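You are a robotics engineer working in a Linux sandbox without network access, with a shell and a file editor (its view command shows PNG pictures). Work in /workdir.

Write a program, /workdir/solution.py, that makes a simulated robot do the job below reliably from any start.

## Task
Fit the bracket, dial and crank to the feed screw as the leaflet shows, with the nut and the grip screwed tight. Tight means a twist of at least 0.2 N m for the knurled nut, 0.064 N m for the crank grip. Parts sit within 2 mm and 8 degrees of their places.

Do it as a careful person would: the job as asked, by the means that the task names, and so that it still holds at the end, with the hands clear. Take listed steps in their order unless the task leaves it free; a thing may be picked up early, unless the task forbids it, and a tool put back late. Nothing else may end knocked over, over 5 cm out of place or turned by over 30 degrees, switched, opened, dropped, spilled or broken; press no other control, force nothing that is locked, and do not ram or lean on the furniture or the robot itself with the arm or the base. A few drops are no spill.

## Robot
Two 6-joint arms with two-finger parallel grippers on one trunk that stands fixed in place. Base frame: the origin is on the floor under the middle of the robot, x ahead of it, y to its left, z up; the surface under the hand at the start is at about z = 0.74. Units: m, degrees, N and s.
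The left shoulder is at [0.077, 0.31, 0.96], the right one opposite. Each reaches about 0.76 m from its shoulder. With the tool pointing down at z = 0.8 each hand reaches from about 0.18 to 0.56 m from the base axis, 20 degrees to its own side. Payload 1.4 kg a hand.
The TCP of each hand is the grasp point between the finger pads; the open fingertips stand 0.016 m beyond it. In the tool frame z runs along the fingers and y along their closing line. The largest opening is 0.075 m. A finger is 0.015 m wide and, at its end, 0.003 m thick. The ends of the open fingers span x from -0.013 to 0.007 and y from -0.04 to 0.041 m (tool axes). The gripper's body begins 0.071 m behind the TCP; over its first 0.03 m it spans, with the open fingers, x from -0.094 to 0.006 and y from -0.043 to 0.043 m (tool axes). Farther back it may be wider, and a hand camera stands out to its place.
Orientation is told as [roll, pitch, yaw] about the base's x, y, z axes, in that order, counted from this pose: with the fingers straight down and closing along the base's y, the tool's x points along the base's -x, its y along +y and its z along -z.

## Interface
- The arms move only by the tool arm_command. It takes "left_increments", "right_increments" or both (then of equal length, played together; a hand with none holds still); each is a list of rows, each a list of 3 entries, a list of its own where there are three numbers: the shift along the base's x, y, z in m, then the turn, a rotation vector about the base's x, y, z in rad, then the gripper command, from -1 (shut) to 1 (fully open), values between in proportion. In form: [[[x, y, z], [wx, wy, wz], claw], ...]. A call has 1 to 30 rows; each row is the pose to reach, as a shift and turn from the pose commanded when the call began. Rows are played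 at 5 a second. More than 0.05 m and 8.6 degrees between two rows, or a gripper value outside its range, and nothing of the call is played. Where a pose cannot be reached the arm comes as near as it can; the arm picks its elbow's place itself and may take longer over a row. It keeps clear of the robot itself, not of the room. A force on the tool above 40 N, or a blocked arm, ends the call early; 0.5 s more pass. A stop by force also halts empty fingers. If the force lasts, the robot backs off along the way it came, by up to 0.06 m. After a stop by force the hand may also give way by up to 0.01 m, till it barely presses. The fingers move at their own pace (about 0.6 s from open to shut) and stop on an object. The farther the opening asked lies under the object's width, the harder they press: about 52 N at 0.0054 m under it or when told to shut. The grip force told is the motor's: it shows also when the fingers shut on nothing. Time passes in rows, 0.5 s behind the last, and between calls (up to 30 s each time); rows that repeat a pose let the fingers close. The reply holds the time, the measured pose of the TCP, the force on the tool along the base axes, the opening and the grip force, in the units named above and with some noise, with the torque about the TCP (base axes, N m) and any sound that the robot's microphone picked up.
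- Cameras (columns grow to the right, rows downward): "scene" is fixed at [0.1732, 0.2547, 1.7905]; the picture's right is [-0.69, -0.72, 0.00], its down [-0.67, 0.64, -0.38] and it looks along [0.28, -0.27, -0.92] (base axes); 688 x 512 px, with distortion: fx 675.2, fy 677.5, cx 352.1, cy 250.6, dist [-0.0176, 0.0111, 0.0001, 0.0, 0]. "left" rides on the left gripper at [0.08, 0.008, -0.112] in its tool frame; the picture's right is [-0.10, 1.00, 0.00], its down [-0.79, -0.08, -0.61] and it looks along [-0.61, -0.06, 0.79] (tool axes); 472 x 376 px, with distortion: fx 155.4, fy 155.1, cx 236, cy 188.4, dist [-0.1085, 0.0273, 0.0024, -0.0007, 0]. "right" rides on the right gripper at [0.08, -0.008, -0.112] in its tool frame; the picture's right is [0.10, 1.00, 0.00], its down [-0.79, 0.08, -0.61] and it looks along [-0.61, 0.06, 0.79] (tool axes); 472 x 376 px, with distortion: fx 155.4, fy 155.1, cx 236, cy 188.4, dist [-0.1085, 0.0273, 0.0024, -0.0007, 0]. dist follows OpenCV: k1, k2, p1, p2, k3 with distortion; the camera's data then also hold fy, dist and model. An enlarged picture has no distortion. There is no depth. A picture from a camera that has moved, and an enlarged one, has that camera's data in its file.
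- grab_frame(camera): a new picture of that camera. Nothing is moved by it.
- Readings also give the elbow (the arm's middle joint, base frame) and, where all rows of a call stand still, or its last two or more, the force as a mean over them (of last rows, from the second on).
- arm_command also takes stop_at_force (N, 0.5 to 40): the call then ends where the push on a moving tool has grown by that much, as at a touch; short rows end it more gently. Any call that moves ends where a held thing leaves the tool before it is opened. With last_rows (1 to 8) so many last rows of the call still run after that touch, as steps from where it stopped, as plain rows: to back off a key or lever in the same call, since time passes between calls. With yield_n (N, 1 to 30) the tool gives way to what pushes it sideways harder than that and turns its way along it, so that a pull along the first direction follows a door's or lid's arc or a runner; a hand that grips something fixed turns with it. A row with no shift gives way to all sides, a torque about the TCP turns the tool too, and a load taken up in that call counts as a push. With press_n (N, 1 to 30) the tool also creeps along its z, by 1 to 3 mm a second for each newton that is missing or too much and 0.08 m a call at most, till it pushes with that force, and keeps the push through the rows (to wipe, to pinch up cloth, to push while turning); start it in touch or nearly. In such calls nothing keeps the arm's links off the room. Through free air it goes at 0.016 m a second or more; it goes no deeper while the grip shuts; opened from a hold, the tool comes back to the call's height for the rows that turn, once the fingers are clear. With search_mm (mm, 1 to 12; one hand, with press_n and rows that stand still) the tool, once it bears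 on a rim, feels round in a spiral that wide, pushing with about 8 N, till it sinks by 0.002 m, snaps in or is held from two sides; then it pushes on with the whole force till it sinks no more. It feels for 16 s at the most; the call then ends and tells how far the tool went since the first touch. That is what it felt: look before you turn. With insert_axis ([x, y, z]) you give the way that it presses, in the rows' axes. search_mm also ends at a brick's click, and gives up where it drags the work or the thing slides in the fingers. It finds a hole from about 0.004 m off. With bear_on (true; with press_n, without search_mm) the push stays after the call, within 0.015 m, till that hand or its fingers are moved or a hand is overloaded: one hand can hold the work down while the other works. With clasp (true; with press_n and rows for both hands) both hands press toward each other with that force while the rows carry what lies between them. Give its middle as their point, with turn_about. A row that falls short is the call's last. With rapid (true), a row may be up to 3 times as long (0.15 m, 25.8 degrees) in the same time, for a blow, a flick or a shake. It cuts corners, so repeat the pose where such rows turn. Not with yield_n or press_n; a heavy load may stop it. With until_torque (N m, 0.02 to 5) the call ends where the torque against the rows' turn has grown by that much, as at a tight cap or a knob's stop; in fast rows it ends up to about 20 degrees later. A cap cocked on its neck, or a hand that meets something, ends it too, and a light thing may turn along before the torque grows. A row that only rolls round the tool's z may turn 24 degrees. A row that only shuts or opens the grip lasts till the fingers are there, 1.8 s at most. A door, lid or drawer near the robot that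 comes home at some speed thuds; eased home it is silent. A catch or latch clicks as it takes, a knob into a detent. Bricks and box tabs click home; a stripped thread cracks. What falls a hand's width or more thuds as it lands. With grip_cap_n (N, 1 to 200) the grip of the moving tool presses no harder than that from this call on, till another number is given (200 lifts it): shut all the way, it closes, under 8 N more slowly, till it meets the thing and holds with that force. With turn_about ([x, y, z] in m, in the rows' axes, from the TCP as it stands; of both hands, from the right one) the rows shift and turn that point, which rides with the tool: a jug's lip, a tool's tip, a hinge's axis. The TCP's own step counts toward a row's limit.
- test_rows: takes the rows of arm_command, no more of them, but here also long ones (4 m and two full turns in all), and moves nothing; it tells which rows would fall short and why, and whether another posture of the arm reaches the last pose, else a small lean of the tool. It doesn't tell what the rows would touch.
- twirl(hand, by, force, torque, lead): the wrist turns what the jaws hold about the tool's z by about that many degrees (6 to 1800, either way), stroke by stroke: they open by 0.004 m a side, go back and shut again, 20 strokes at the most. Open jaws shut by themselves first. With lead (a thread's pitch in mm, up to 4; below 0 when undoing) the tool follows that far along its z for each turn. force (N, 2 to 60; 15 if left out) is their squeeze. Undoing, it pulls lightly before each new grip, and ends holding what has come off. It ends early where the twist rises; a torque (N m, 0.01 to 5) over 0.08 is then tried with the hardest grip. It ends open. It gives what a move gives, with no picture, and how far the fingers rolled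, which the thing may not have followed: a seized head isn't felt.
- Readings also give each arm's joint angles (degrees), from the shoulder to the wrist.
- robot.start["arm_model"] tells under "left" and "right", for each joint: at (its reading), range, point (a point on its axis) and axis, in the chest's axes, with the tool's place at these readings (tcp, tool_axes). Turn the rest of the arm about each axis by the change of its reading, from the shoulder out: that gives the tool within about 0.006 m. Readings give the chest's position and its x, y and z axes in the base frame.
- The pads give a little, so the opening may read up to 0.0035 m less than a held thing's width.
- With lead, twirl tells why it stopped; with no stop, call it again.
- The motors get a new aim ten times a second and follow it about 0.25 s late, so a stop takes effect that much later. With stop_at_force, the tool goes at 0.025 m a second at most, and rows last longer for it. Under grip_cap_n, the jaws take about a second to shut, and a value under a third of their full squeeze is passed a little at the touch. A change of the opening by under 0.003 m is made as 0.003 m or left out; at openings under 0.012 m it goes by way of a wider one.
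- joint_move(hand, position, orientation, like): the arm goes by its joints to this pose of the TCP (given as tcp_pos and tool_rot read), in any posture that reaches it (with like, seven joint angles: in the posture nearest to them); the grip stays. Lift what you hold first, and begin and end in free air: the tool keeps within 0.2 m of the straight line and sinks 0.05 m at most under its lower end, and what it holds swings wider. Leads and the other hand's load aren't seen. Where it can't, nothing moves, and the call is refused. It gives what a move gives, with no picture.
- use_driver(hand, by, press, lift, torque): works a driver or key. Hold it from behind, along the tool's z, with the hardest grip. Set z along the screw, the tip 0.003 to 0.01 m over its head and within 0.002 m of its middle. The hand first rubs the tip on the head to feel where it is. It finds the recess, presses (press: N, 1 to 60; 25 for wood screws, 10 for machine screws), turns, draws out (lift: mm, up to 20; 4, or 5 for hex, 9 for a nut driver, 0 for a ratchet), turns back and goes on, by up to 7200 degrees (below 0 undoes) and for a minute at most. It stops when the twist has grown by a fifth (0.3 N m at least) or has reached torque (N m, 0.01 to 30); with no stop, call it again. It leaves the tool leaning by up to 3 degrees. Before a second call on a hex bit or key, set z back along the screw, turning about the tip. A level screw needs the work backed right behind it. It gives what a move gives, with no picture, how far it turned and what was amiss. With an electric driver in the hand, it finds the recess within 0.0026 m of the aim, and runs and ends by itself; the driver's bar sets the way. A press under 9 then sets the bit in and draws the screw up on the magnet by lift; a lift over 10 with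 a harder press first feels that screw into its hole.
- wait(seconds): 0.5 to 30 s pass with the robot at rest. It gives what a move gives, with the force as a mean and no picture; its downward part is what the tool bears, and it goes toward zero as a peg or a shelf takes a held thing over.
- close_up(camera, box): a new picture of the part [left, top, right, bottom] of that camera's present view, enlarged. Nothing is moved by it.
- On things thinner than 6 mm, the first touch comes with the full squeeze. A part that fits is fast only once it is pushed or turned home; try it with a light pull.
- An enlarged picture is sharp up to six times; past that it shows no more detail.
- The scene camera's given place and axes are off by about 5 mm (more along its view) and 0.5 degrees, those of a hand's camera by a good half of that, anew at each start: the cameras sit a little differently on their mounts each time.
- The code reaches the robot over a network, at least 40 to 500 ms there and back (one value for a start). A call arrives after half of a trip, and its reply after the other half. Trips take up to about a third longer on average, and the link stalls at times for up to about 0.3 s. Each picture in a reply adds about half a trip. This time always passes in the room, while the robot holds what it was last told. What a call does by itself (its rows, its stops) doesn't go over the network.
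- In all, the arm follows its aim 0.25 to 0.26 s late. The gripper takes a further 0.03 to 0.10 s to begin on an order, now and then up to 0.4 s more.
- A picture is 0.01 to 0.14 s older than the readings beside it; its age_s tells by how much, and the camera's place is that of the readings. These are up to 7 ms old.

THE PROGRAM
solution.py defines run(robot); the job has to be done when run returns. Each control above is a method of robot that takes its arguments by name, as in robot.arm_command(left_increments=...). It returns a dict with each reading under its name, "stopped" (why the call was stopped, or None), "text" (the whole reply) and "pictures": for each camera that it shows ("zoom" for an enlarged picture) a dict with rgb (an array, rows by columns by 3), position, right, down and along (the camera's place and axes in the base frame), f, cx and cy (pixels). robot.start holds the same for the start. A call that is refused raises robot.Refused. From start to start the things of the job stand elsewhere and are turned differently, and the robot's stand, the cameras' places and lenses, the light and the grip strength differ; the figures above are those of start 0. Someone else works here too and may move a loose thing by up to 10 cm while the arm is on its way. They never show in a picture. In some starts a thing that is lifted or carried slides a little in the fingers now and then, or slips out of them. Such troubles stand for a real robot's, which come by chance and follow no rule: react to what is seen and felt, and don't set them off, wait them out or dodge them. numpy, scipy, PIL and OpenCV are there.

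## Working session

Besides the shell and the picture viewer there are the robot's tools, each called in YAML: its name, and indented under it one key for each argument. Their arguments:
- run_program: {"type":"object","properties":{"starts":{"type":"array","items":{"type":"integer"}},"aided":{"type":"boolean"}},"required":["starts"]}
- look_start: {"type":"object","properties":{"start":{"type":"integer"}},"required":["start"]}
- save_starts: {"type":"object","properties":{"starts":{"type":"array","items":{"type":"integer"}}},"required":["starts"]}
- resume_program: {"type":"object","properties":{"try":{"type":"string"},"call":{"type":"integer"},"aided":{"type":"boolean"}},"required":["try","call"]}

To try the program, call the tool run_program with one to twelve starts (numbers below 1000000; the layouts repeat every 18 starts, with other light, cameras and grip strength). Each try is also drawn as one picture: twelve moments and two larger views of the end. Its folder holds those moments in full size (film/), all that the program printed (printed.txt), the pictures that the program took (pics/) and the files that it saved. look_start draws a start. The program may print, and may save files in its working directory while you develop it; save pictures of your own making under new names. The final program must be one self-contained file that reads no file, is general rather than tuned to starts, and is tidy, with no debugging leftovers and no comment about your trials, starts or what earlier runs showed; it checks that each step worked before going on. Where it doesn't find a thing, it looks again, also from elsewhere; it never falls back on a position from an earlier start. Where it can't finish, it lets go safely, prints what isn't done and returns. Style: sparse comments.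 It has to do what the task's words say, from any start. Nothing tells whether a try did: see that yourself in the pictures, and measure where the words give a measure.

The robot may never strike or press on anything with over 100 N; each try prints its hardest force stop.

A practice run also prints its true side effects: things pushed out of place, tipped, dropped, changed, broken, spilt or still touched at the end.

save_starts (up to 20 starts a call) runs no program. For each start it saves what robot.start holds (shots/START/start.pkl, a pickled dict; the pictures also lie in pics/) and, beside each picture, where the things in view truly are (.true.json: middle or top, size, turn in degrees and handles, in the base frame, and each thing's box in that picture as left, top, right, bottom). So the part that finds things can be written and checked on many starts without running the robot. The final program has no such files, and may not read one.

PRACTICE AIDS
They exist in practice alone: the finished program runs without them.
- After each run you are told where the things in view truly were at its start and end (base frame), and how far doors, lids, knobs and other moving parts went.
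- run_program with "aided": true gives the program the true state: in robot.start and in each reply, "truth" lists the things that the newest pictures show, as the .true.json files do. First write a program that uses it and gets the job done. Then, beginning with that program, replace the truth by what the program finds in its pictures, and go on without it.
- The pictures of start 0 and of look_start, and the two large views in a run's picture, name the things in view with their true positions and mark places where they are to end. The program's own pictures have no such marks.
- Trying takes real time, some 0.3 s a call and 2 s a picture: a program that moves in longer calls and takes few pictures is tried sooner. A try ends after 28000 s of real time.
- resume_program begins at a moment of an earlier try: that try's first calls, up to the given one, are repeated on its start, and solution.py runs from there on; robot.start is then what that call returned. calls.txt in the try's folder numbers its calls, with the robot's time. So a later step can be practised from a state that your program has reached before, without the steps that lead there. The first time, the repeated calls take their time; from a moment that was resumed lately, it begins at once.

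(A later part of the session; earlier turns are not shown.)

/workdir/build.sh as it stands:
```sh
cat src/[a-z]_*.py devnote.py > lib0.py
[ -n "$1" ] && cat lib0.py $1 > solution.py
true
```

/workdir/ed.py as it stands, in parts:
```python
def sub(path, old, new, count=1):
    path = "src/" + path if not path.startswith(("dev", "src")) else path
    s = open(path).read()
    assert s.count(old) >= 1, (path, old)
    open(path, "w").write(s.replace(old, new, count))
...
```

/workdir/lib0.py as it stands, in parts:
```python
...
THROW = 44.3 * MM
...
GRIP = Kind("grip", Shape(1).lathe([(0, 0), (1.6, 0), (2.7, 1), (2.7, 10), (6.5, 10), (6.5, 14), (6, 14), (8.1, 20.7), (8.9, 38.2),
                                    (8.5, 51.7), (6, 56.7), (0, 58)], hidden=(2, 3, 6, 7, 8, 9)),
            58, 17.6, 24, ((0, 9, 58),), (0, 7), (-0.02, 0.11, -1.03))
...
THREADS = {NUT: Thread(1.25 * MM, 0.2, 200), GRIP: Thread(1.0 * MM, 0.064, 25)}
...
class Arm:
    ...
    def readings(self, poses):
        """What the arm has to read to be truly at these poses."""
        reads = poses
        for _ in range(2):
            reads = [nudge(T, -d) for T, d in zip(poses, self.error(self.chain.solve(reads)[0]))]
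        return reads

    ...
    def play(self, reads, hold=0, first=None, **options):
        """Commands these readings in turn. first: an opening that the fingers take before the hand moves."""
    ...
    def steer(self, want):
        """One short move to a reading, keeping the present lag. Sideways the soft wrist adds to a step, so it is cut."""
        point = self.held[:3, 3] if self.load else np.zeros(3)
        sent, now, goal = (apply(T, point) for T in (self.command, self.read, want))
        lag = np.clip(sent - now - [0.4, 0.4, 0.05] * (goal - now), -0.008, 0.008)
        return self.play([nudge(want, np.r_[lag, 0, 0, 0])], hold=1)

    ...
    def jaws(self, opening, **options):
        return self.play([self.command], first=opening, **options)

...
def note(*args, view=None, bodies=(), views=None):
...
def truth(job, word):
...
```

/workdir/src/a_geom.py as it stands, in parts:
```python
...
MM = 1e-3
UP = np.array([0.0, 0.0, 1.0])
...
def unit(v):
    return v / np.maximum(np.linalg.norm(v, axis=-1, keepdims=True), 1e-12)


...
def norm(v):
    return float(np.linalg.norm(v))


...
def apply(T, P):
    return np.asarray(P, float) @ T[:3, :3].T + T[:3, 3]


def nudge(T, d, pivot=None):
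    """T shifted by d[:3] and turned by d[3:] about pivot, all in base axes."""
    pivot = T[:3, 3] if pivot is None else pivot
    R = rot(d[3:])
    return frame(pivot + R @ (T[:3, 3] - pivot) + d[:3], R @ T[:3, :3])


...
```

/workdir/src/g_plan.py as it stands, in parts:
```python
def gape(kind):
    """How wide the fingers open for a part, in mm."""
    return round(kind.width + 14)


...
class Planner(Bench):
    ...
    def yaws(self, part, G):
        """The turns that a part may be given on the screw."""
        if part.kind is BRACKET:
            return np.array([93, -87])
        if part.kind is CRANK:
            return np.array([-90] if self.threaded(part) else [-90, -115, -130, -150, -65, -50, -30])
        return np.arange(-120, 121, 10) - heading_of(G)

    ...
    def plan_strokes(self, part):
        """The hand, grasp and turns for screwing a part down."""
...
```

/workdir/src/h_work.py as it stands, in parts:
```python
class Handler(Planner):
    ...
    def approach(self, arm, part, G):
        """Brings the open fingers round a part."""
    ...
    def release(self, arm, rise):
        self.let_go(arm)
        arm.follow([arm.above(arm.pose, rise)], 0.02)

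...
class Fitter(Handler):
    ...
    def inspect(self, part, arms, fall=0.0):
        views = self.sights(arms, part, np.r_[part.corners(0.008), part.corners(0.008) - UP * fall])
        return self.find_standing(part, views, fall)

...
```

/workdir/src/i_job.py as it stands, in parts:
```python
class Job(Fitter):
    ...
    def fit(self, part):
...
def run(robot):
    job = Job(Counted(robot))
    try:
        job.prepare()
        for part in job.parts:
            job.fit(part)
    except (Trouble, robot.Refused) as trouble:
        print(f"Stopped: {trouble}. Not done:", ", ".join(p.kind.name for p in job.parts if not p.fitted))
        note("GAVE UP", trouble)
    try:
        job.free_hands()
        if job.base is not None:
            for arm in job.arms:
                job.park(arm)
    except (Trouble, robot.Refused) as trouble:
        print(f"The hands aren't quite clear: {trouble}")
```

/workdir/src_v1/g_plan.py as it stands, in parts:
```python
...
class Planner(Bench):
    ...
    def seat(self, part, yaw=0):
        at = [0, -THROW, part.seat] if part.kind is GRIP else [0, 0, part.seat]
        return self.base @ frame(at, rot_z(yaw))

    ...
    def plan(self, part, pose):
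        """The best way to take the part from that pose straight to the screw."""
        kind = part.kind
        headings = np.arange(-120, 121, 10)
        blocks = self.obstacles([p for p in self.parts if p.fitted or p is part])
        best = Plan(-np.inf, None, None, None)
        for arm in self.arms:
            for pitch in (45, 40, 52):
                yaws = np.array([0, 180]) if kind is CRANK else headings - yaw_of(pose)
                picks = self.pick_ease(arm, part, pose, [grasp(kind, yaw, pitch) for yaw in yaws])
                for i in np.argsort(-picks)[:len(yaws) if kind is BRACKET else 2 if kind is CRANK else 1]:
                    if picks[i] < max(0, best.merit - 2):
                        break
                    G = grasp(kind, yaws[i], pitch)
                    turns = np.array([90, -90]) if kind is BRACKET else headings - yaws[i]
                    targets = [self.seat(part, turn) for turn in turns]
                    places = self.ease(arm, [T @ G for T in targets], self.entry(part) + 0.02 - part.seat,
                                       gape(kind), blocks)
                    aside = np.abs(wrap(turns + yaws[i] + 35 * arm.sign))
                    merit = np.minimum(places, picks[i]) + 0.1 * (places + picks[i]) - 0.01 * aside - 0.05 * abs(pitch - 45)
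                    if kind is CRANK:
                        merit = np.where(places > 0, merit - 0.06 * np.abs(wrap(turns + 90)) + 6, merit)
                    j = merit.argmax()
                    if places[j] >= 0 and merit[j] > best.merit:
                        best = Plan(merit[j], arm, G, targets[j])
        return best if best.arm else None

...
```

```bash
cd /workdir && cat >> src/h_work.py <<'EOF'

    def centre_crank(self):
        """Tightening drags the crank through its play on the square; this pushes it back by its grip."""
        crank, grip = self.crank, self.parts[-1]

        def miss():
            return (apply(self.seat(crank, -90), [THROW, 0, 0]) - apply(crank.pose, [THROW, 0, 0])) * [1, 1, 0]

        if norm(miss()) < 1.2 * MM:
            return
        arm, G, yaws = self.plan_strokes(grip)
        room = np.minimum(*(arm.room([nudge(self.seat(grip, yaw) @ G, np.r_[shift, 0, 0, 0]) for yaw in yaws])
                            for shift in (UP * 0.035, unit(miss()) * 0.035)))
        yaw = yaws[np.argmax(np.minimum(room, 5) + 3 * np.abs(np.sin(np.radians(yaws))))]
        grip.pose = self.seat(grip, yaw)
        self.approach(arm, grip, G)
        for excess in np.minimum(np.arange(0.016, 0.056, 0.004), 0.032):
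            arm.jaws(0, grip_cap_n=THREADS[GRIP].squeeze)
            start, way = arm.command, miss()
            shifts = np.r_[np.linspace(0, way + unit(way) * excess, 10), np.linspace(way + unit(way) * excess, way, 4)]
            arm.play([nudge(start, np.r_[shift, 0, 0, 0]) for shift in shifts], hold=1)
            arm.jaws((gape(GRIP) + 6) * MM)
            seen = self.inspect(crank, [arm])
            grip.pose = self.seat(grip, yaw)
            note("centre", excess, miss())
            truth(self, "grip")
            if not seen or miss() @ unit(way) < 0.7 * MM:
                break
            arm.steer(arm.readings([grip.pose @ G])[0])
        self.release(arm, 0.035)
EOF
python3 - <<'EOF'
exec(open('/workdir/ed.py').read())
sub('src/g_plan.py', "np.array([93, -87])", "np.array([90, -90])")
sub('src/i_job.py', """            job.fit(part)
""", """            job.fit(part)
        job.centre_crank()
""")
EOF
cat src/a_geom.py | sed -n 1,440p
```

```text
from dataclasses import dataclass
from functools import cached_property, lru_cache
from itertools import product

import cv2
import numpy as np
from scipy.linalg import block_diag
from scipy.spatial import ConvexHull, cKDTree
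from scipy.spatial.distance import cdist
from scipy.spatial.transform import Rotation

MM = 1e-3
UP = np.array([0.0, 0.0, 1.0])
TOOL_DOWN = np.diag([-1.0, 1.0, -1.0])
STRAIGHT_ELBOW = 14


def rot(vec):
    return Rotation.from_rotvec(vec).as_matrix()


def rotvec(R):
    return Rotation.from_matrix(R).as_rotvec()


def rot_z(deg):
    return rot(UP * np.radians(deg))


def unit(v):
    return v / np.maximum(np.linalg.norm(v, axis=-1, keepdims=True), 1e-12)


def square(M):
    u, _, vt = np.linalg.svd(M)
    return u @ vt


def norm(v):
    return float(np.linalg.norm(v))


def wrap(deg, period=360.0):
    return (deg + period / 2) % period - period / 2


def frame(p=(0, 0, 0), R=None):
    T = np.eye(4)
    T[:3, 3] = p
    if R is not None:
        T[:3, :3] = R
    return T


def inv(T):
    return frame(-T[:3, :3].T @ T[:3, 3], T[:3, :3].T)


def apply(T, P):
    return np.asarray(P, float) @ T[:3, :3].T + T[:3, 3]


def nudge(T, d, pivot=None):
    """T shifted by d[:3] and turned by d[3:] about pivot, all in base axes."""
    pivot = T[:3, 3] if pivot is None else pivot
    R = rot(d[3:])
    return frame(pivot + R @ (T[:3, 3] - pivot) + d[:3], R @ T[:3, :3])


def raised(T, height):
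    return frame(T[:3, 3] + UP * height, T[:3, :3])


def gap(A, B):
    """The nudge that takes B to A."""
    return np.r_[A[:3, 3] - B[:3, 3], rotvec(A[:3, :3] @ B[:3, :3].T)]


def yaw_of(T):
    return np.degrees(np.arctan2(T[1, 0] - T[0, 1], T[0, 0] + T[1, 1]))


def bearing(v):
    return np.degrees(np.arctan2(v[1], v[0]))


def heading_of(tool):
    return wrap(bearing(tool[:3, 1]) - 90)


def tilt_of(T):
    return np.degrees(np.arccos(np.clip(T[2, 2], -1, 1)))


def hand_axes(yaw, pitch):
    """Fingers leaning `pitch` degrees from straight down toward the heading `yaw`."""
    return rot_z(yaw) @ rot([0, -np.radians(pitch), 0]) @ TOOL_DOWN


class Shape:
    """A solid as sampled edges, round outlines and convex blocks. Given in mm, kept in m."""

    def __init__(self, step=1.5):
        self.step = step
        self.edges = np.zeros((0, 4, 3))    # point, tangent and the normals of both faces
        self.sharp = np.zeros(0, bool)
        self.cones = np.zeros((0, 6))       # axis x and y, radius, height, normal's r and z
        self.blocks = []

    def _add(self, P, T, N1, N2, sharp):
        rows = np.stack(np.broadcast_arrays(P * MM, T, N1, N2), 1)
        self.edges = np.concatenate([self.edges, rows])
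        self.sharp = np.r_[self.sharp, np.full(len(rows), sharp)]

    def line(self, a, b, n1, n2, sharp=True):
        a, b = np.array(a, float), np.array(b, float)
        n = max(1, round(norm(b - a) / self.step))
        s = (np.arange(n)[:, None] + 0.5) / n
        self._add(a + s * (b - a), unit(b - a), np.array(n1, float), np.array(n2, float), sharp)
        return self

    def block(self, points):
        points = np.asarray(points, float) * MM
        planes = np.unique(ConvexHull(points).equations.round(7), axis=0)
        mid = (points.max(0) + points.min(0)) / 2
        self.blocks.append((planes, mid, np.linalg.norm(points - mid, axis=1).max()))
        return self

    def lathe(self, profile, at=(0, 0), hidden=(), solid=True):
        """profile: (r, z) going out along the bottom, up the outside and in along the top."""
        prof = np.array(profile, float)
        d = unit(np.diff(prof, axis=0))
        normals = np.c_[d[:, 1], -d[:, 0]]
        for i in range(1, len(prof) - 1):
            r, z = prof[i]
            if i in hidden:
                continue
            n = max(12, round(2 * np.pi * r / self.step))
            a = (np.arange(n) + 0.5) * 2 * np.pi / n
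            out = np.c_[np.cos(a), np.sin(a), 0 * a]
            n1, n2 = (out * m[0] + UP * m[1] for m in normals[i - 1:i + 1])
            self._add(out * r + [*at, z], np.cross(UP, out), n1, n2, normals[i - 1] @ normals[i] < 0.9)
        ring = np.arange(16) * np.pi / 8
        for a, b, m in zip(prof[:-1], prof[1:], normals):
            if m[0] > 0.5:
                n = max(1, round(norm(b - a) / self.step))
                rz = a + (np.arange(n)[:, None] + 0.5) / n * (b - a)
                rows = np.c_[np.tile(at, (n, 1)) * MM, rz * MM, np.tile(m, (n, 1))]
                self.cones = np.concatenate([self.cones, rows])
                if solid and b[1] - a[1] > 1.2:
                    self.block([(at[0] + r * np.cos(t), at[1] + r * np.sin(t), z) for r, z in (a, b) for t in ring])
        return self

    def prism(self, outline, z0, z1, hole=False, foot=True):
        """outline: counter-clockwise. A hole gives its upper rim alone."""
        pts = np.array(outline, float)
        d = unit(np.roll(pts, -1, 0) - pts)
        side = np.c_[d[:, 1], -d[:, 0], np.zeros(len(d))] * (-1 if hole else 1)
        for i, (a, b) in enumerate(zip(pts, np.roll(pts, -1, 0))):
            self.line([*a, z1], [*b, z1], side[i], UP)
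            if not hole:
                self.line([*a, z0], [*a, z1], side[i - 1], side[i], side[i - 1] @ side[i] < 0.5)
                if foot:
                    self.line([*a, z0], [*b, z0], side[i], -UP)
        return self if hole else self.block([(*p, z) for p in pts for z in (z0, z1)])

    def box(self, x0, x1, y0, y1, z0, z1, **kw):
        return self.prism([(x0, y0), (x1, y0), (x1, y1), (x0, y1)], z0, z1, **kw)

    def contour(self, eye):
        """Points and tangents of the edges that face the eye."""
        P, T, N1, N2 = self.edges.transpose(1, 0, 2)
        f1, f2 = (((eye - P) * N).sum(1) > 0 for N in (N1, N2))
        keep = (f1 != f2) | (f1 & self.sharp)
        P, T = [P[keep]], [T[keep]]
        x, y, r, z, nr, nz = self.cones.T
        c = (nr * r + nz * (z - eye[2])) / (nr * np.hypot(eye[0] - x, eye[1] - y) + 1e-9)
        ok = np.abs(c) < 1
        for s in (1, -1):
            a = np.arctan2(eye[1] - y, eye[0] - x) + s * np.arccos(np.clip(c, -1, 1))
            P.append(np.c_[x + r * np.cos(a), y + r * np.sin(a), z][ok])
            T.append(np.c_[-nz * np.cos(a), -nz * np.sin(a), nr][ok])
        return np.concatenate(P), np.concatenate(T)

    def hides(self, eye, P, slack=0.25 * MM):
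        """Which points lie behind this solid, seen from the eye."""
        out = np.zeros(len(P), bool)
        ray = P - eye
        way = unit(ray)
        for planes, mid, radius in self.blocks:
            near = np.flatnonzero(~out & (np.linalg.norm(np.cross(way, mid - eye), axis=1) < radius))
            if not len(near):
                continue
            start = planes[:, :3] @ eye + planes[:, 3] + slack
            rate = ray[near] @ planes[:, :3].T
            t = -start / np.where(np.abs(rate) < 1e-12, 1e-12, rate)
            enter = np.where(rate < 0, t, 0).max(1)
            leave = np.where(rate >= 0, t, 1).min(1)
            out[near] = enter < np.minimum(leave, 1)
        return out


class Group:
    """Several placed shapes that are looked for as one."""

    def __init__(self, bodies):
        self.bodies = bodies

    def contour(self, eye):
        found = [(T, *shape.contour(apply(inv(T), eye))) for shape, T in self.bodies]
        return [np.concatenate(a) for a in zip(*((apply(T, P), tangent @ T[:3, :3].T) for T, P, tangent in found))]

    def hides(self, eye, P):
        return np.any([shape.hides(apply(inv(T), eye), apply(inv(T), P)) for shape, T in self.bodies], 0)


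def edge_field(img, blur):
    """Edge direction as a doubled angle; its length saturates with the contrast."""
    img = np.sqrt(img + 20) * 22
    gx, gy = (cv2.Sobel(img, cv2.CV_32F, *d) / 8 for d in ((1, 0), (0, 1)))
    xx, yy, xy = (gx * gx).sum(2), (gy * gy).sum(2), (gx * gy).sum(2)
    return cv2.GaussianBlur(np.dstack([xx - yy, 2 * xy]) / (xx + yy + 50)[..., None], (0, 0), blur)


def stencil(uv, n):
    """Edge points drawn for matching against an edge field, and the pixel of its corner."""
    corner = np.floor(uv.min(0)).astype(int)
    x, y = (uv - corner).astype(int).T
    out = np.zeros((y.max() + 1, x.max() + 1, 2), np.float32)
    np.add.at(out, (y, x), np.c_[n[:, 0] ** 2 - n[:, 1] ** 2, 2 * n[:, 0] * n[:, 1]] / len(uv))
    return out, corner


def correlate(field, mask, corner, low, high):
    """The match of a stencil for all shifts from low to high (x, y)."""
    (x0, y0), (x1, y1) = corner + low, corner + high + mask.shape[1::-1]
    crop = cv2.warpAffine(field, np.float32([[1, 0, -x0], [0, 1, -y0]]), (int(x1 - x0), int(y1 - y0)),
                          flags=cv2.INTER_NEAREST)
    return cv2.matchTemplate(crop, mask, cv2.TM_CCORR)


class View:
    """A picture with the pose T (right, down, along) of its camera."""

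    def __init__(self, pic):
        self.rgb = np.asarray(pic["rgb"])
        self.img = cv2.GaussianBlur(self.rgb.astype(np.float32), (0, 0), 0.8)
        self.read = frame(pic["position"], square(np.c_[pic["right"], pic["down"], pic["along"]]))
        self.T = self.read.copy()
        self.f = np.array([pic["f"], pic.get("fy", pic["f"])])
        self.c = np.array([pic["cx"], pic["cy"]])
        self.dist = np.array(pic.get("dist", np.zeros(5)), float)
        self.size = np.array(self.rgb.shape[1::-1])
        self.covers = []

    @cached_property
    def field(self):
        return edge_field(self.img, 1.2)

    @property
    def eye(self):
        return self.T[:3, 3]

    def project(self, P):
        C = (np.asarray(P, float) - self.eye) @ self.T[:3, :3]
        depth = np.maximum(C[..., 2], 1e-3)
        x, y = C[..., 0] / depth, C[..., 1] / depth
        k1, k2, p1, p2, k3 = self.dist
        r2 = x * x + y * y
        g = 1 + r2 * (k1 + r2 * (k2 + r2 * k3))
        xy = np.stack([x * g + 2 * p1 * x * y + p2 * (r2 + 2 * x * x),
                       y * g + p1 * (r2 + 2 * y * y) + 2 * p2 * x * y], -1)
        return np.clip(xy * self.f + self.c, -1e5, 1e5)

    def inside(self, uv, margin=3):
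        return ((uv > margin) & (uv < self.size - 1 - margin)).all(-1)

    def sample(self, uv):
        uv = np.asarray(uv, np.float32) - 0.5
        flat = uv.reshape(-1, 2)
        pad = -len(flat) % 512
        grid = np.r_[flat, np.zeros((pad, 2), np.float32)].reshape(-1, 512, 2)
        got = cv2.remap(self.img, grid, None, cv2.INTER_LINEAR, borderMode=cv2.BORDER_REPLICATE)
        return got.reshape(-1, 3)[:len(flat)].reshape(*uv.shape[:-1], 3)

    def clear(self, P, bodies=()):
        """Which points are in the picture and hidden neither by the bodies nor by the hands."""
        ok = self.inside(self.project(P))
        for shape, T in [*bodies, *self.covers]:
            back = inv(T)
            idx = np.flatnonzero(ok)
            ok[idx] = ~shape.hides(apply(back, self.eye), apply(back, P[idx]))
        return ok

    def contour(self, shape, T, bodies=()):
        P, tangent = shape.contour(apply(inv(T), self.eye))
        P, tangent = apply(T, P), tangent @ T[:3, :3].T
        ok = self.clear(P, [(shape, T), *(b for b in bodies if b[0] is not shape or b[1] is not T)])
        return P[ok], tangent[ok]

    def normals(self, P, tangent):
        uv = self.project(P)
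        t = unit(self.project(P + tangent * 1e-4) - uv)
        return uv, np.c_[-t[:, 1], t[:, 0]]

    def slopes(self, uv, n, reach, along=1.0):
        """Edge strength at whole steps from -reach to reach along the normals."""
        steps = np.arange(-reach - 1, reach + 2)[None, :, None]
        t = np.c_[n[:, 1], -n[:, 0]][:, None] * along
        line = uv[:, None] + steps * n[:, None]
        prof = (self.sample(line - t) + self.sample(line) + self.sample(line + t)) / 3
        level = np.sqrt((prof[:, 2:] + prof[:, :-2]).mean(2) / 256 + 0.1)
        return np.linalg.norm(prof[:, 2:] - prof[:, :-2], axis=2) / (2 * level)

    def offsets(self, uv, n, sigma, along=1.0):
        """Distance along each normal to the likeliest edge, and how far to trust it."""
        reach = int(np.ceil(2.5 * sigma.max())) + 1
        g = self.slopes(uv, n, reach, along)
        steps = np.arange(-reach + 1, reach)
        a, b, c = g[:, :-2], g[:, 1:-1], g[:, 2:]
        place = steps + 0.5 * (a - c) / np.minimum(a - 2 * b + c, -1e-6)
        worth = np.where((b >= a) & (b > c), b * b / (b * b + 64) * np.exp(-0.5 * (place / sigma[:, None]) ** 2), 0)
        best = worth.argmax(1)
        rows = np.arange(len(uv))
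        top = worth[rows, best]
        strength = b[rows, best]
        trust = np.where(top > 0, strength ** 2 / (strength ** 2 + 64), 0) * top / (worth.sum(1) + 1e-9)
        return np.where(top > 0, place[rows, best], 0), trust

    def jacobian(self, P, n, pivot):
        """Pixels along n for each unit of a nudge of the points about pivot."""
        uv = self.project(P)
        G = np.stack([((self.project(P + e) - uv) * n).sum(1) / 1e-5 for e in np.eye(3) * 1e-5], 1)
        return np.c_[G, np.cross(P - pivot, G)]


def fit(views, bodies, pivot, spread, others=(), rounds=8, search=None, floor=1.0, worth=np.inf):
    """The rigid move that lays the bodies' edges on those of the pictures.

    spread: how far it may be off (shift in m, turn in rad, or a covariance); search: how far to look;
    worth: how many independent points a picture counts for at most.
    Returns the move, its covariance and the share of the contour that found an edge."""
    def cov(s):
        return np.array(s) if np.ndim(s) == 2 else np.diag(np.square(s) + 1e-14)
    stiff, wide = np.linalg.inv(cov(spread)), cov(spread if search is None else search)
    d, H, support = np.zeros(6), stiff, 0.0
    for k in range(rounds):
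        move = nudge(np.eye(4), d, pivot)
        placed = [(shape, move @ T) for shape, T in bodies]
        if k % 3 == 0:
            seen = [[np.concatenate(a) for a in zip(*(v.contour(*b, [*placed, *others]) for b in placed))]
                    for v in views]
            since = inv(move)
        shrink = max(0.0, 1 - k / max(rounds - 3, 1)) ** 2
        rows = []
        for v, (P, tangent) in zip(views, seen):
            if len(P) < 3:
                continue
            P, tangent = apply(move @ since, P), tangent @ (move @ since)[:3, :3].T
            uv, n = v.normals(P, tangent)
            J = v.jacobian(P, n, pivot + d[:3])
            sigma = np.minimum(np.sqrt(((J @ wide) * J).sum(1)) * shrink + floor, 25)
            rows.append((J, *v.offsets(uv, n, sigma), sigma, np.full(len(P), min(1, worth / len(P)))))
        if not rows:
            break
        J, off, trust, sigma, share = (np.concatenate(a) for a in zip(*rows))
        step = np.zeros(6)
        for scale in (1.0, 0.7, 0.5, 0.5):
            w = share * trust / (1 + ((off - J @ step) / (sigma * scale)) ** 2) ** 2 / sigma ** 2
            H = (J.T * w) @ J + stiff
            step = np.linalg.solve(H, (J.T * w) @ off - stiff @ d)
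        near = np.maximum(floor, 0.3 * MM * np.linalg.norm(J[:, :3], axis=1))
        support = float(np.mean((np.abs(off - J @ step) < near) & (trust > 0.15)))
        d = np.r_[d[:3] + step[:3], rotvec(rot(step[3:]) @ rot(d[3:]))]
    return nudge(np.eye(4), d, pivot), np.linalg.inv(H), support


def locate(views, shape, guesses, reach, spread, others=(), hinge=None, least=0.3):
    """Finds a shape up to `reach` from the best of the guesses. Returns its pose and support.

    hinge: a turn, as a rotation vector, that it may have made beyond the spread;
    least: the share of its contour that has to be in sight for full support."""
    best = -np.inf, guesses[0]
    for guess in guesses:
        rows, shifts, total = [], [], 0.0
        for v in views:
            P, tangent = v.contour(shape, guess, others)
            if len(P) < 12:
                continue
            mid = P.mean(0)
            r = int(min(reach * v.f[0] / norm(mid - v.eye), 150)) + 1
            score = correlate(v.field, *stencil(*v.normals(P, tangent)), -r, r)
            far = np.square(np.arange(-r, r + 1) / r)
            score *= 1 - 0.15 * (far[:, None] + far)
            total += score.max()
            shifts += list(np.array(np.unravel_index(score.argmax(), score.shape))[::-1] - r)
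            rows += list(v.jacobian(np.array([mid, mid]), np.eye(2), mid)[:, :3])
        if rows and total > best[0]:
            A = np.array(rows) * spread[:3]
            shift = np.linalg.solve(A.T @ A + np.eye(3), A.T @ shifts) * spread[:3]
            best = total, nudge(guess, np.r_[shift, 0, 0, 0])
    T = best[1]
    search = np.minimum(spread, [0.5 * MM] * 3 + [0.15] * 3)
    cov = np.diag(np.square(spread) + 1e-14)
    if hinge is not None:
        cov[3:, 3:] += np.outer(hinge, hinge)
        search[3:] = np.maximum(search[3:], np.minimum(np.abs(hinge), 0.15))
    move, _, support = fit(views, [(shape, T)], T[:3, 3], cov, others, 9, search, 1.3, 40)
    T = move @ T
    shown = max(len(v.contour(shape, T, others)[0]) / len(shape.contour(apply(inv(T), v.eye))[0]) for v in views)
    return T, support * min(1, shown / least)


def seek(view, bodies, pivot, cov, others=(), count=3):
    """A random search for moves, within cov, that bring the bodies near the picture's edges."""
    P, tangent = (np.concatenate(a) for a in zip(*(view.contour(*b, [*bodies, *others]) for b in bodies)))
    if len(P) < 20:
        return
    every = len(P) // 250 + 1
    P, tangent = P[::every], tangent[::every]
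    uv, n = view.normals(P, tangent)
    J = np.stack([view.jacobian(P, np.tile(e, (len(P), 1)), pivot) for e in np.eye(2)], 1) @ np.linalg.cholesky(cov)
    wanted = np.c_[n[:, 0] ** 2 - n[:, 1] ** 2, 2 * n[:, 0] * n[:, 1]]
    size = np.sqrt(np.median((J ** 2).sum((1, 2))))
    fields = [cv2.GaussianBlur(view.field, (0, 0), size * k + 0.3) for k in (0.15, 0.08, 0.03)]
    rng = np.random.default_rng(0)

    def score(samples, field):
        x, y = np.clip(uv[..., None] + J @ samples.T, 0, view.size[:, None] - 1).astype(int).transpose(1, 0, 2)
        return np.einsum("psk,pk->s", field[y, x], wanted) * np.exp(-0.01 * (samples ** 2).sum(1))

    first = rng.normal(size=(4000, 6)) * 1.2
    merit = score(first, fields[0])
    for _ in range(count):
        best = first[merit.argmax()]
        merit[np.linalg.norm(np.einsum("pik,sk->spi", J[::10], first - best), axis=2).mean(1) < 0.5 * size] = -np.inf
        for field, spread in zip([fields[0], fields[1], fields[1], fields[2]], (0.5, 0.35, 0.2, 0.1)):
            near = best + rng.normal(size=(300, 6)) * spread
            best = near[np.argsort(score(near, field))[-5:]].mean(0)
        yield nudge(np.eye(4), np.linalg.cholesky(cov) @ best, pivot)
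```

```bash
cd /workdir && sh build.sh e0.py && cat nf.sh
```

```text
grep "PLAN\|TROUBLE\|BLOCKED\|STOPPED\|SHORT\|TEXT\|strokes\|twists\|GAVE" runs/$1/notes.txt | cut -c1-${2:-150}
```

run_program:
  starts: [113,109,118,117]
  aided: true

```text
start 113: the program ran to its end; ended at 1797 s after 1176 calls; force stops 0; side effects: none; picture: runs/044_start113/film.png
truly, at the start (base frame, m): thrust race middle [0.465, 0.125, 0.766], turned -90.0 degrees; thrust race middle [0.465, 0.185, 0.766], turned -90.0 degrees; screw bracket middle [0.439, 0.032, 0.765], turned 53.0 degrees; dial hub middle [0.626, 0.231, 0.768], turned -4.0 degrees; graduated dial middle [0.472, 0.302, 0.764], turned 38.0 degrees; fibre washer middle [0.465, -0.095, 0.764], turned -90.0 degrees; crank arm middle [0.58, -0.148, 0.768], turned -90.0 degrees; black washer middle [0.465, -0.16, 0.764], turned -90.0 degrees; knurled nut middle [0.434, -0.309, 0.763], turned 101.0 degrees; crank grip middle [0.58, -0.255, 0.788], turned -90.0 degrees
truly, at the end (base frame, m): thrust race middle [0.579, 0.016, 0.851], turned -98.0 degrees; thrust race middle [0.579, 0.016, 0.876], turned -97.0 degrees; screw bracket middle [0.579, 0.016, 0.866], turned 92.0 degrees; dial hub middle [0.579, 0.016, 0.894], turned -39.0 degrees; graduated dial middle [0.579, 0.016, 0.893], turned -11.0 degrees; fibre washer middle [0.579, 0.016, 0.904], turned -73.0 degrees; crank arm middle [0.581, 0.002, 0.913], turned -85.0 degrees; black washer middle [0.579, 0.016, 0.921], turned -62.0 degrees; knurled nut middle [0.579, 0.016, 0.93], turned 51.0 degrees; crank grip middle [0.583, -0.028, 0.938], turned -40.0 degrees

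start 109: the program crashed; ended at 3736 s after 1760 calls; force stops 0; side effects: none; picture: runs/044_start109/film.png
truly, at the start (base frame, m): thrust race middle [0.365, 0.225, 0.766], turned -90.0 degrees; thrust race middle [0.365, 0.285, 0.766], turned -90.0 degrees; screw bracket middle [0.513, 0.219, 0.765], turned 124.0 degrees; dial hub middle [0.477, 0.41, 0.768], turned 99.0 degrees; graduated dial middle [0.399, 0.424, 0.764], turned -19.0 degrees; fibre washer middle [0.365, 0.005, 0.764], turned -90.0 degrees; crank arm middle [0.48, -0.048, 0.768], turned -90.0 degrees; black washer middle [0.365, -0.06, 0.764], turned -90.0 degrees; knurled nut middle [0.269, -0.056, 0.747], turned 57.0 degrees; crank grip middle [0.48, -0.155, 0.788], turned -90.0 degrees; feed screw middle [0.48, 0.115, 0.845], turned -90.0 degrees; feed screw board middle [0.445, 0.115, 0.758], turned -90.0 degrees
truly, at the end (base frame, m): thrust race middle [0.48, 0.115, 0.851], turned -119.0 degrees; thrust race middle [0.48, 0.115, 0.876], turned -133.0 degrees; screw bracket middle [0.48, 0.115, 0.866], turned 87.0 degrees; dial hub middle [0.48, 0.115, 0.894], turned 35.0 degrees; graduated dial middle [0.48, 0.115, 0.894], turned -79.0 degrees; fibre washer middle [0.48, 0.115, 0.905], turned -88.0 degrees; crank arm middle [0.478, 0.102, 0.913], turned -97.0 degrees; black washer middle [0.48, 0.116, 0.921], turned -91.0 degrees; knurled nut middle [0.48, 0.115, 0.931], turned 55.0 degrees; crank grip middle [0.474, 0.072, 0.938], turned -128.0 degrees; feed screw middle [0.48, 0.115, 0.845], turned -91.0 degrees; feed screw board middle [0.445, 0.115, 0.758], turned -90.0 degrees; leaflet middle [0.725, 0.187, 0.873], turned -85.0 degrees
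too many troubles

start 118: the program ran to its end; ended at 1820 s after 1206 calls; force stops 1, the hardest at 40 N; side effects: none; picture: runs/044_start118/film.png
truly, at the start (base frame, m): thrust race middle [0.465, 0.025, 0.766], turned -90.0 degrees; thrust race middle [0.465, 0.085, 0.766], turned -90.0 degrees; screw bracket middle [0.395, -0.065, 0.761], turned 95.0 degrees; dial hub middle [0.599, 0.207, 0.768], turned -16.0 degrees; graduated dial middle [0.503, 0.201, 0.764], turned 172.0 degrees; fibre washer middle [0.465, -0.195, 0.764], turned -90.0 degrees; crank arm middle [0.58, -0.249, 0.768], turned -90.0 degrees; black washer middle [0.465, -0.26, 0.764], turned -90.0 degrees; knurled nut middle [0.528, -0.477, 0.747], turned 59.0 degrees; crank grip middle [0.58, -0.355, 0.788], turned -90.0 degrees; feed screw middle [0.58, -0.085, 0.845], turned -90.0 degrees; feed screw board middle [0.545, -0.085, 0.758], turned -90.0 degrees
truly, at the end (base frame, m): thrust race middle [0.58, -0.085, 0.876], turned -91.0 degrees; thrust race middle [0.58, -0.085, 0.851], turned -95.0 degrees; screw bracket middle [0.58, -0.085, 0.866], turned 95.0 degrees; dial hub middle [0.58, -0.085, 0.894], turned 139.0 degrees; graduated dial middle [0.579, -0.085, 0.894], turned 175.0 degrees; fibre washer middle [0.579, -0.085, 0.905], turned -58.0 degrees; crank arm middle [0.58, -0.098, 0.913], turned -91.0 degrees; black washer middle [0.58, -0.085, 0.921], turned -73.0 degrees; knurled nut middle [0.58, -0.085, 0.93], turned -30.0 degrees; crank grip middle [0.579, -0.129, 0.938], turned -14.0 degrees

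start 117: the program ran to its end; ended at 1603 s after 974 calls; force stops 0; side effects: none; picture: runs/044_start117/film.png
truly, at the start (base frame, m): thrust race middle [0.415, 0.225, 0.766], turned -90.0 degrees; thrust race middle [0.415, 0.285, 0.766], turned -90.0 degrees; screw bracket middle [0.6, 0.297, 0.765], turned -76.0 degrees; dial hub middle [0.421, 0.446, 0.768], turned 171.0 degrees; graduated dial middle [0.538, 0.432, 0.764], turned -28.0 degrees; fibre washer middle [0.415, 0.005, 0.764], turned -90.0 degrees; crank arm middle [0.53, -0.048, 0.768], turned -90.0 degrees; black washer middle [0.415, -0.06, 0.764], turned -90.0 degrees; knurled nut middle [0.522, -0.208, 0.763], turned 63.0 degrees; crank grip middle [0.53, -0.155, 0.788], turned -90.0 degrees; feed screw middle [0.53, 0.115, 0.845], turned -90.0 degrees; feed screw board middle [0.495, 0.115, 0.758], turned -90.0 degrees
truly, at the end (base frame, m): screw bracket middle [0.529, 0.115, 0.866], turned -90.0 degrees; graduated dial middle [0.53, 0.115, 0.893], turned -86.0 degrees; fibre washer middle [0.53, 0.115, 0.904], turned -88.0 degrees; crank arm middle [0.53, 0.101, 0.913], turned -89.0 degrees; black washer middle [0.529, 0.115, 0.921], turned -90.0 degrees; knurled nut middle [0.529, 0.115, 0.93], turned -15.0 degrees; crank grip middle [0.531, 0.071, 0.938], turned -34.0 degrees
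```

```bash
cd /workdir && for s in 113 109 118 117; do echo "== $s"; cat runs/044_start$s/printed.txt | head -3; grep "TROUBLE\|BLOCKED\|STOPPED\|TEXT\|twists\|GAVE\|centre\|ferry\|CHECKPOINT p._0" runs/044_start$s/notes.txt | cut -c1-130 | sed 's/CHECKPOINT //' | tr '\n' '|' | cut -c1-2600; echo; done
```

```text
== 113
8s p0_0 call 40 t 56.7|11s p1_0 call 98 t 123.0|14s p2_0 call 159 t 191.3|16s p3_0 call 208 t 240.1|18s p4_0 call 262 t 293.8|19s STOPPED 276 stopped in row 8 (left hand): the held thing left the tool; the commanded pose is now the measured one|19s TEXT 276 heard: thud|19s TROUBLE Trouble the left arm was stopped on its way: stopped in row 8 (left hand): the held thing left the tool; the commanded|19s TROUBLE Lost the dial has left the fingers|22s p5_0 call 337 t 385.7|25s p6_0 call 383 t 440.9|26s STOPPED 395 stopped in row 7 (right hand): the held thing left the tool; the commanded pose is now the measured one|26s TROUBLE Lost the crank has left the fingers|30s BLOCKED False 0.171 0.424|36s p7_0 call 496 t 576.5|38s p8_0 call 541 t 630.6|40s BLOCKED False 0.175 1.532|45s TROUBLE Trouble the fingers missed the nut|47s TROUBLE Trouble the fingers missed the nut|50s twists (0.313 0.302 0.392 0.355)|50s p9_0 call 900 t 1285.3|57s twists (0.221 0.269 0.290 0.245)|58s centre 0.016 [12.5 -1.9 -0.0]|58s centre 0.020 [6.0 -0.9 -0.0]|59s centre 0.024 [10.2 -1.8 -0.0]|59s centre 0.028 [9.5 -1.5 -0.0]|59s centre 0.032 [10.0 -1.7 -0.0]|60s centre 0.032 [11.4 -2.2 -0.0]|60s centre 0.032 [9.4 -1.4 -0.0]|60s centre 0.032 [9.0 -1.3 -0.0]|61s centre 0.032 [9.1 -1.3 -0.0]|61s centre 0.032 [9.4 -1.4 -0.0]|

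== 109
too many troubles
9s p0_0 call 44 t 68.4|11s BLOCKED False 0.171 4.076|12s p1_0 call 118 t 161.8|15s p2_0 call 177 t 244.4|17s p3_0 call 226 t 318.0|20s p4_0 call 273 t 388.9|23s p5_0 call 319 t 458.7|26s p6_0 call 362 t 523.0|26s STOPPED 375 stopped in row 7 (right hand): the held thing left the tool; the commanded pose is now the measured one|26s TROUBLE Lost the crank has left the fingers|30s BLOCKED False 0.171 3.643|31s BLOCKED False 0.171 1.369|31s BLOCKED False 0.171 2.950|32s BLOCKED False 0.171 2.710|33s BLOCKED False 0.171 2.075|33s BLOCKED False 0.171 3.268|33s TROUBLE Trouble the crank won't go down|36s STOPPED 483 stopped in row 9 (right hand): the held thing left the tool; the commanded pose is now the measured one|36s TEXT 483 heard: thud|36s TROUBLE Lost the crank has left the fingers|40s p7_0 call 536 t 785.2|46s BLOCKED False 0.165 5.598|48s TROUBLE Trouble the black washer can't be made out over its place|53s p8_0 call 669 t 974.9|62s twists (0.304 0.405 0.471 0.564)|62s p9_0 call 933 t 1571.6|75s twists ()|75s TROUBLE Trouble the grip isn't tight yet|85s twists ()|85s TROUBLE Trouble the grip isn't tight yet|

== 118
9s p0_0 call 39 t 56.0|12s p1_0 call 104 t 123.2|14s BLOCKED False 0.171 3.264|14s BLOCKED False 0.171 2.892|15s BLOCKED False 0.171 2.441|15s BLOCKED False 0.171 3.448|16s BLOCKED False 0.171 1.478|16s BLOCKED False 0.171 3.855|16s TROUBLE Trouble the bracket won't go down|18s STOPPED 207 stopped in row 1 (right hand): the force on the tool passed its limit at 40 N (the readings are from after the sto|19s p2_0 call 260 t 284.6|22s p3_0 call 311 t 343.6|24s TROUBLE Trouble the hub has shifted too far in the fingers|24s STOPPED 347 stopped in row 7 (left hand): the held thing left the tool; the commanded pose is now the measured one|24s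 TEXT 347 heard: thud|24s TROUBLE Lost the hub has left the fingers|25s PLAN hub ferry left 9.452 pitch 140.2 -11.1 -50.0|27s STOPPED 398 stopped in row 6 (right hand): the held thing left the tool; the commanded pose is now the measured one|27s TROUBLE Lost the hub has left the fingers|30s p4_0 call 453 t 538.4|33s p5_0 call 503 t 599.0|36s p6_0 call 548 t 653.4|42s p7_0 call 637 t 761.5|45s p8_0 call 673 t 807.9|45s PLAN nut ferry right 8.633 pitch 132.0 10.000 -90.0|54s twists (0.388 0.298 0.325 0.338)|54s p9_0 call 962 t 1357.6|61s twists (0.202 0.167 0.192 0.205)|61s centre 0.016 [4.3 -1.4 0.0]|62s centre 0.020 [3.4 -1.3 0.0]|62s centre 0.024 [2.5 -1.2 0.0]|62s centre 0.028 [1.5 -1.1 0.0]|62s centre 0.032 [0.8 -1.0 0.0]|63s centre 0.032 [0.2 -1.0 0.0]|63s centre 0.032 [0.4 -0.8 0.0]|63s centre 0.032 [-0.3 -0.9 0.0]|

== 117
9s p0_0 call 47 t 59.7|12s p1_0 call 104 t 127.3|14s p2_0 call 159 t 192.7|16s p3_0 call 208 t 245.8|18s p4_0 call 255 t 297.1|20s p5_0 call 300 t 347.4|24s p6_0 call 354 t 411.3|33s p7_0 call 431 t 512.1|36s p8_0 call 472 t 566.3|43s twists (0.210 0.328 0.305 0.300)|43s p9_0 call 726 t 1114.6|46s BLOCKED False 0.159 1.582|51s twists (0.134 0.164 0.156 0.146)|52s centre 0.016 [4.3 -0.1 0.0]|52s centre 0.020 [2.8 -0.1 0.0]|53s centre 0.024 [1.1 -0.1 0.0]|53s centre 0.028 [-1.0 0.0 0.0]|
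```

```bash
cd /workdir && awk '/CHECKPOINT p1_0/,/CHECKPOINT p2_0/' runs/044_start118/notes.txt | grep -v "  sight\|first, seat" | cut -c1-135 | awk '!/glide/ || (NR>28 && NR<62)' | head -120
```

```text
12s CHECKPOINT p1_0 call 104 t 123.2
12s PLAN bracket  right 6.738 pitch 45.0 73.5 70.6
12s travel left [290.0 430.0 1030.0] [121.5 121.4 140.7]
12s travel right [383.6 -68.7 810.6] [29.4 7.6 7.6]
12s look right 0.562 [-0.6 2.0 -1.1 0.0 0.3 -0.2] #44
13s measure bracket 0 (0.791) [-179.2 21.2 -2.5] 32.2 95.9 #45
13s moved [0.4 0.6 -2.4 -0.4 -0.0 -0.4]
13s held 0.839 [0.3 0.7 0.7 -0.1 0.0 -0.1] at [-178.5 22.1 -1.6] 32.2 #46
13s width 43.6 24.2
13s held 0.842 [0.5 0.8 0.8 -0.0 0.1 -0.0] at [-181.4 21.1 27.1] 30.9 #47
13s grasp miss [-1.3 -0.2 0.6 0.5 -0.1 -0.5]
13s travel right [575.8 -88.2 980.9] [28.8 22.5 22.6]
13s look right 0.751 [-1.2 -1.3 -0.7 -0.2 0.2 0.1] #48
13s watch 89 1.570 0.977 0.272
13s travel left [453.3 -16.0 957.6] [141.4 101.8 101.8]
13s look left 0.645 [-2.0 0.1 -0.1 0.4 -0.2 -0.0] #49
13s held 0.764 [-0.7 -0.8 -0.3 0.0 0.0 0.0] at [-2.3 -5.7 196.6] 1.488 #50 #51
13s    TRUE screw bracket [-2.0 -6.0 207.0] foot/top [196.0 218.0] tilt 1 yaw 90.0
14s held 0.725 [0.2 -2.1 0.1 -0.0 0.0 0.0] at [2.6 -2.0 196.2] 1.142 #52 #53
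14s    TRUE screw bracket [2.0 -2.0 206.0] foot/top [195.0 217.0] tilt 1 yaw 90.0
14s   glide 0.223 [-2.0 -0.9 -5.8 1.0 0.1 0.4] [0.3 2.6 2.2] [-9.1 -2.5 -5.4]
14s held 0.736 [-0.1 0.4 -0.3 -0.2 0.1 -0.0] at [1.7 0.2 196.9] 1.277 #54 #55
14s    TRUE screw bracket [2.0 0.0 207.0] foot/top [196.0 218.0] tilt 1 yaw 90.0
14s   glide 0.212 [2.2 -0.4 6.1 1.7 -1.6 0.4] [3.3 2.9 8.7] [9.6 2.4 0.5]
14s   glide 0.223 [-3.3 -1.6 -5.2 1.3 -0.0 0.4] [-0.5 2.0 2.8] [-3.1 -0.5 -2.4]
14s held 0.732 [-0.1 0.5 0.1 0.0 0.0 0.0] at [3.2 0.8 197.7] 1.244 #56 #57
14s    TRUE screw bracket [3.0 1.0 208.0] foot/top [197.0 218.0] tilt 1 yaw 90.0
14s BLOCKED False 0.171 3.264
14s   glide 0.213 [2.5 0.3 6.3 1.7 -1.6 0.5] [3.4 3.6 9.5] [10.8 3.0 1.4]
14s   glide 0.224 [-3.0 -1.3 -4.5 1.2 0.0 0.4] [-0.2 2.6 3.5] [2.0 0.9 -0.3]
14s held 0.759 [0.3 0.9 -0.4 0.2 -0.0 0.0] at [3.1 1.2 197.9] 0.973 #58 #59
14s    TRUE screw bracket [3.0 1.0 208.0] foot/top [197.0 219.0] tilt 1 yaw 90.0
14s   glide 0.214 [2.0 0.2 5.6 1.5 -1.7 0.5] [3.2 3.9 9.7] [10.6 2.7 0.0]
14s   glide 0.224 [-3.2 -1.1 -5.0 1.0 -0.1 0.5] [-0.4 3.2 3.0] [-10.9 -1.9 -5.1]
14s held 0.764 [-0.3 1.4 0.3 0.1 0.0 -0.0] at [2.5 1.5 198.5] 0.917 #60 #61
14s    TRUE screw bracket [2.0 1.0 209.0] foot/top [198.0 219.0] tilt 1 yaw 90.0
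14s BLOCKED False 0.171 2.892
14s   glide 0.215 [2.3 -1.4 5.6 1.3 -1.7 0.5] [3.5 3.4 9.1] [10.8 3.1 0.3]
14s   glide 0.226 [-2.7 -2.1 -6.0 0.9 -0.1 0.7] [0.3 2.2 2.0] [-9.2 -1.4 -4.8]
15s held 0.722 [-0.4 1.2 0.0 0.2 -0.1 0.0] at [1.8 1.5 200.3] 0.711 #62 #63
15s    TRUE screw bracket [1.0 0.0 210.0] foot/top [200.0 221.0] tilt 1 yaw 90.0
15s   glide 0.215 [3.0 -0.9 6.0 1.2 -1.7 0.6] [4.3 3.0 8.7] [7.5 1.5 -0.9]
15s   glide 0.227 [-2.7 -2.5 -5.9 0.8 -0.2 0.6] [0.8 1.2 2.1] [-10.4 -1.8 -5.5]
15s held 0.735 [0.3 -0.7 -0.2 0.0 0.0 0.0] at [2.4 0.4 201.2] 0.741 #64 #65
15s    TRUE screw bracket [2.0 -1.0 211.0] foot/top [200.0 222.0] tilt 1 yaw 90.0
15s BLOCKED False 0.171 2.441
15s   glide 0.215 [1.5 0.6 7.0 1.2 -1.8 0.7] [3.5 2.0 9.3] [10.8 2.4 -0.6]
15s   glide 0.229 [-2.9 -0.6 -6.4 0.7 -0.1 0.7] [0.4 1.5 1.6] [-9.1 -1.7 -5.5]
15s held 0.794 [-0.2 -0.8 0.2 -0.0 0.0 0.0] at [2.7 0.2 202.7] 0.791 #66 #67
15s    TRUE screw bracket [2.0 -1.0 213.0] foot/top [202.0 224.0] tilt 1 yaw 90.0
15s   glide 0.217 [3.0 0.9 7.1 1.3 -1.9 0.6] [4.7 2.3 9.4] [10.6 2.0 0.8]
15s   glide 0.229 [-3.9 -0.8 -5.7 0.7 -0.1 0.6] [0.0 1.5 2.3] [-9.9 -2.4 -5.5]
15s held 0.768 [-0.7 -1.6 0.0 0.0 -0.0 0.0] at [3.4 -0.6 203.5] 0.780 #68 #69
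15s    TRUE screw bracket [3.0 -1.0 213.0] foot/top [203.0 224.0] tilt 1 yaw 90.0
15s BLOCKED False 0.171 3.448
15s held 0.821 [0.7 -1.1 -0.2 -0.3 0.1 0.0] at [3.3 -0.4 205.9] 1.038 #70 #71
15s    TRUE screw bracket [3.0 0.0 216.0] foot/top [205.0 227.0] tilt 1 yaw 90.0
16s held 0.770 [0.0 -0.2 0.2 0.0 0.0 -0.0] at [1.5 0.1 206.6] 0.959 #72 #73
16s    TRUE screw bracket [2.0 0.0 217.0] foot/top [206.0 228.0] tilt 1 yaw 90.0
16s BLOCKED False 0.171 1.478
16s held 0.759 [-0.4 0.8 -0.2 0.1 -0.0 0.0] at [3.3 0.6 207.7] 0.864 #74 #75
16s    TRUE screw bracket [3.0 1.0 218.0] foot/top [207.0 228.0] tilt 1 yaw 90.0
16s held 0.848 [-0.3 1.3 0.4 0.0 0.0 0.0] at [3.6 1.3 208.1] 0.897 #76 #77
16s    TRUE screw bracket [5.0 1.0 218.0] foot/top [208.0 229.0] tilt 1 yaw 90.0
16s BLOCKED False 0.171 3.855
16s TROUBLE Trouble the bracket won't go down
16s    TRUE screw bracket [5.0 1.0 218.0] foot/top [208.0 229.0] tilt 1 yaw 90.0
16s CHECKPOINT p1_1 call 176 t 191.1
16s travel left [290.0 430.0 1030.0] [113.7 113.7 140.7]
16s travel right [434.1 -122.1 800.3] [11.7 11.7 17.0]
16s look right 0.598 [-0.0 1.0 0.9 -0.1 -0.1 -0.2] #78
17s held 0.842 [1.4 -0.5 0.5 -0.1 0.1 0.0] at [-145.3 -37.1 16.0] 2.200 #79
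17s measure bracket 0 (0.767) [-137.6 -33.3 0.0] 0.011 51.8 #80
17s    TRUE screw bracket [-139.0 -37.0 10.0] foot/top [0.0 20.0] tilt 0 yaw 50.0
17s PLAN bracket  right 11.7 pitch 45.0 21.8 60.6
17s travel right [435.6 -118.6 815.4] [25.3 25.3 26.3]
17s look right 0.625 [1.2 -1.4 -1.1 0.2 0.2 0.3] #81
18s measure bracket 0 (0.820) [-138.4 -35.3 0.0] 0.004 50.6 #82
18s moved [-0.8 -2.0 0.0 0.0 -0.0 -1.2]
18s held 0.861 [0.8 -1.0 0.3 -0.0 0.1 0.0] at [-137.5 -36.3 0.1] 0.117 #83
18s STOPPED 207 stopped in row 1 (right hand): the force on the tool passed its limit at 40 N (the readings are from after the stop); t
18s width 43.9 6.800
18s held 0.889 [-0.0 1.6 0.4 -0.0 0.0 0.0] at [-141.4 -37.4 30.1] 1.358 #84
18s grasp miss [-1.4 0.1 0.6 0.2 -0.2 0.4]
18s travel right [574.7 -87.7 980.8] [36.5 22.6 22.6]
18s look right 0.691 [-1.1 0.4 -1.0 -0.0 0.1 0.1] #85
18s watch 89 1.582 0.994 0.272
18s travel left [453.3 -16.0 957.6] [140.4 98.2 98.7]
18s look left 0.616 [-1.3 -1.4 -0.1 -0.0 -0.1 -0.0] #86
18s held 0.734 [0.1 0.8 -6.2 0.1 -0.1 -0.0] at [-5.9 -3.0 188.1] 2.192 #87 #88
18s    TRUE screw bracket [-6.0 -4.0 198.0] foot/top [186.0 210.0] tilt 3 yaw 87.0
18s held 0.788 [0.0 -2.8 -0.1 -0.4 0.2 0.0] at [-0.7 -2.8 184.7] 2.348 #89 #90
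18s    TRUE screw bracket [-0.0 -3.0 195.0] foot/top [183.0 207.0] tilt 2 yaw 87.0
19s held 0.748 [0.6 0.3 0.1 0.0 -0.0 -0.0] at [0.7 -0.8 187.2] 1.839 #91 #92
19s    TRUE screw bracket [1.0 -2.0 198.0] foot/top [186.0 209.0] tilt 2 yaw 87.0
19s held 0.756 [-0.4 -1.0 -0.3 0.0 -0.0 -0.0] at [0.0 -1.1 170.2] 2.044 #93 #94
19s    TRUE screw bracket [-0.0 -1.0 180.0] foot/top [169.0 192.0] tilt 2 yaw 87.0
19s held 0.760 [-0.6 1.3 1.3 0.0 -0.0 -0.0] at [-0.4 0.2 101.8] 1.650 #95 #96
19s    TRUE screw bracket [-0.0 0.0 112.0] foot/top [101.0 123.0] tilt 2 yaw 87.0
19s inspect bracket 0.779 [-0.2 0.4 -0.4 0.2 0.2 86.6] #97 #98
19s    TRUE screw bracket [-0.0 0.0 111.0] foot/top [101.0 121.0] tilt 0 yaw 87.0
19s CHECKPOINT p2_0 call 260 t 284.6
```

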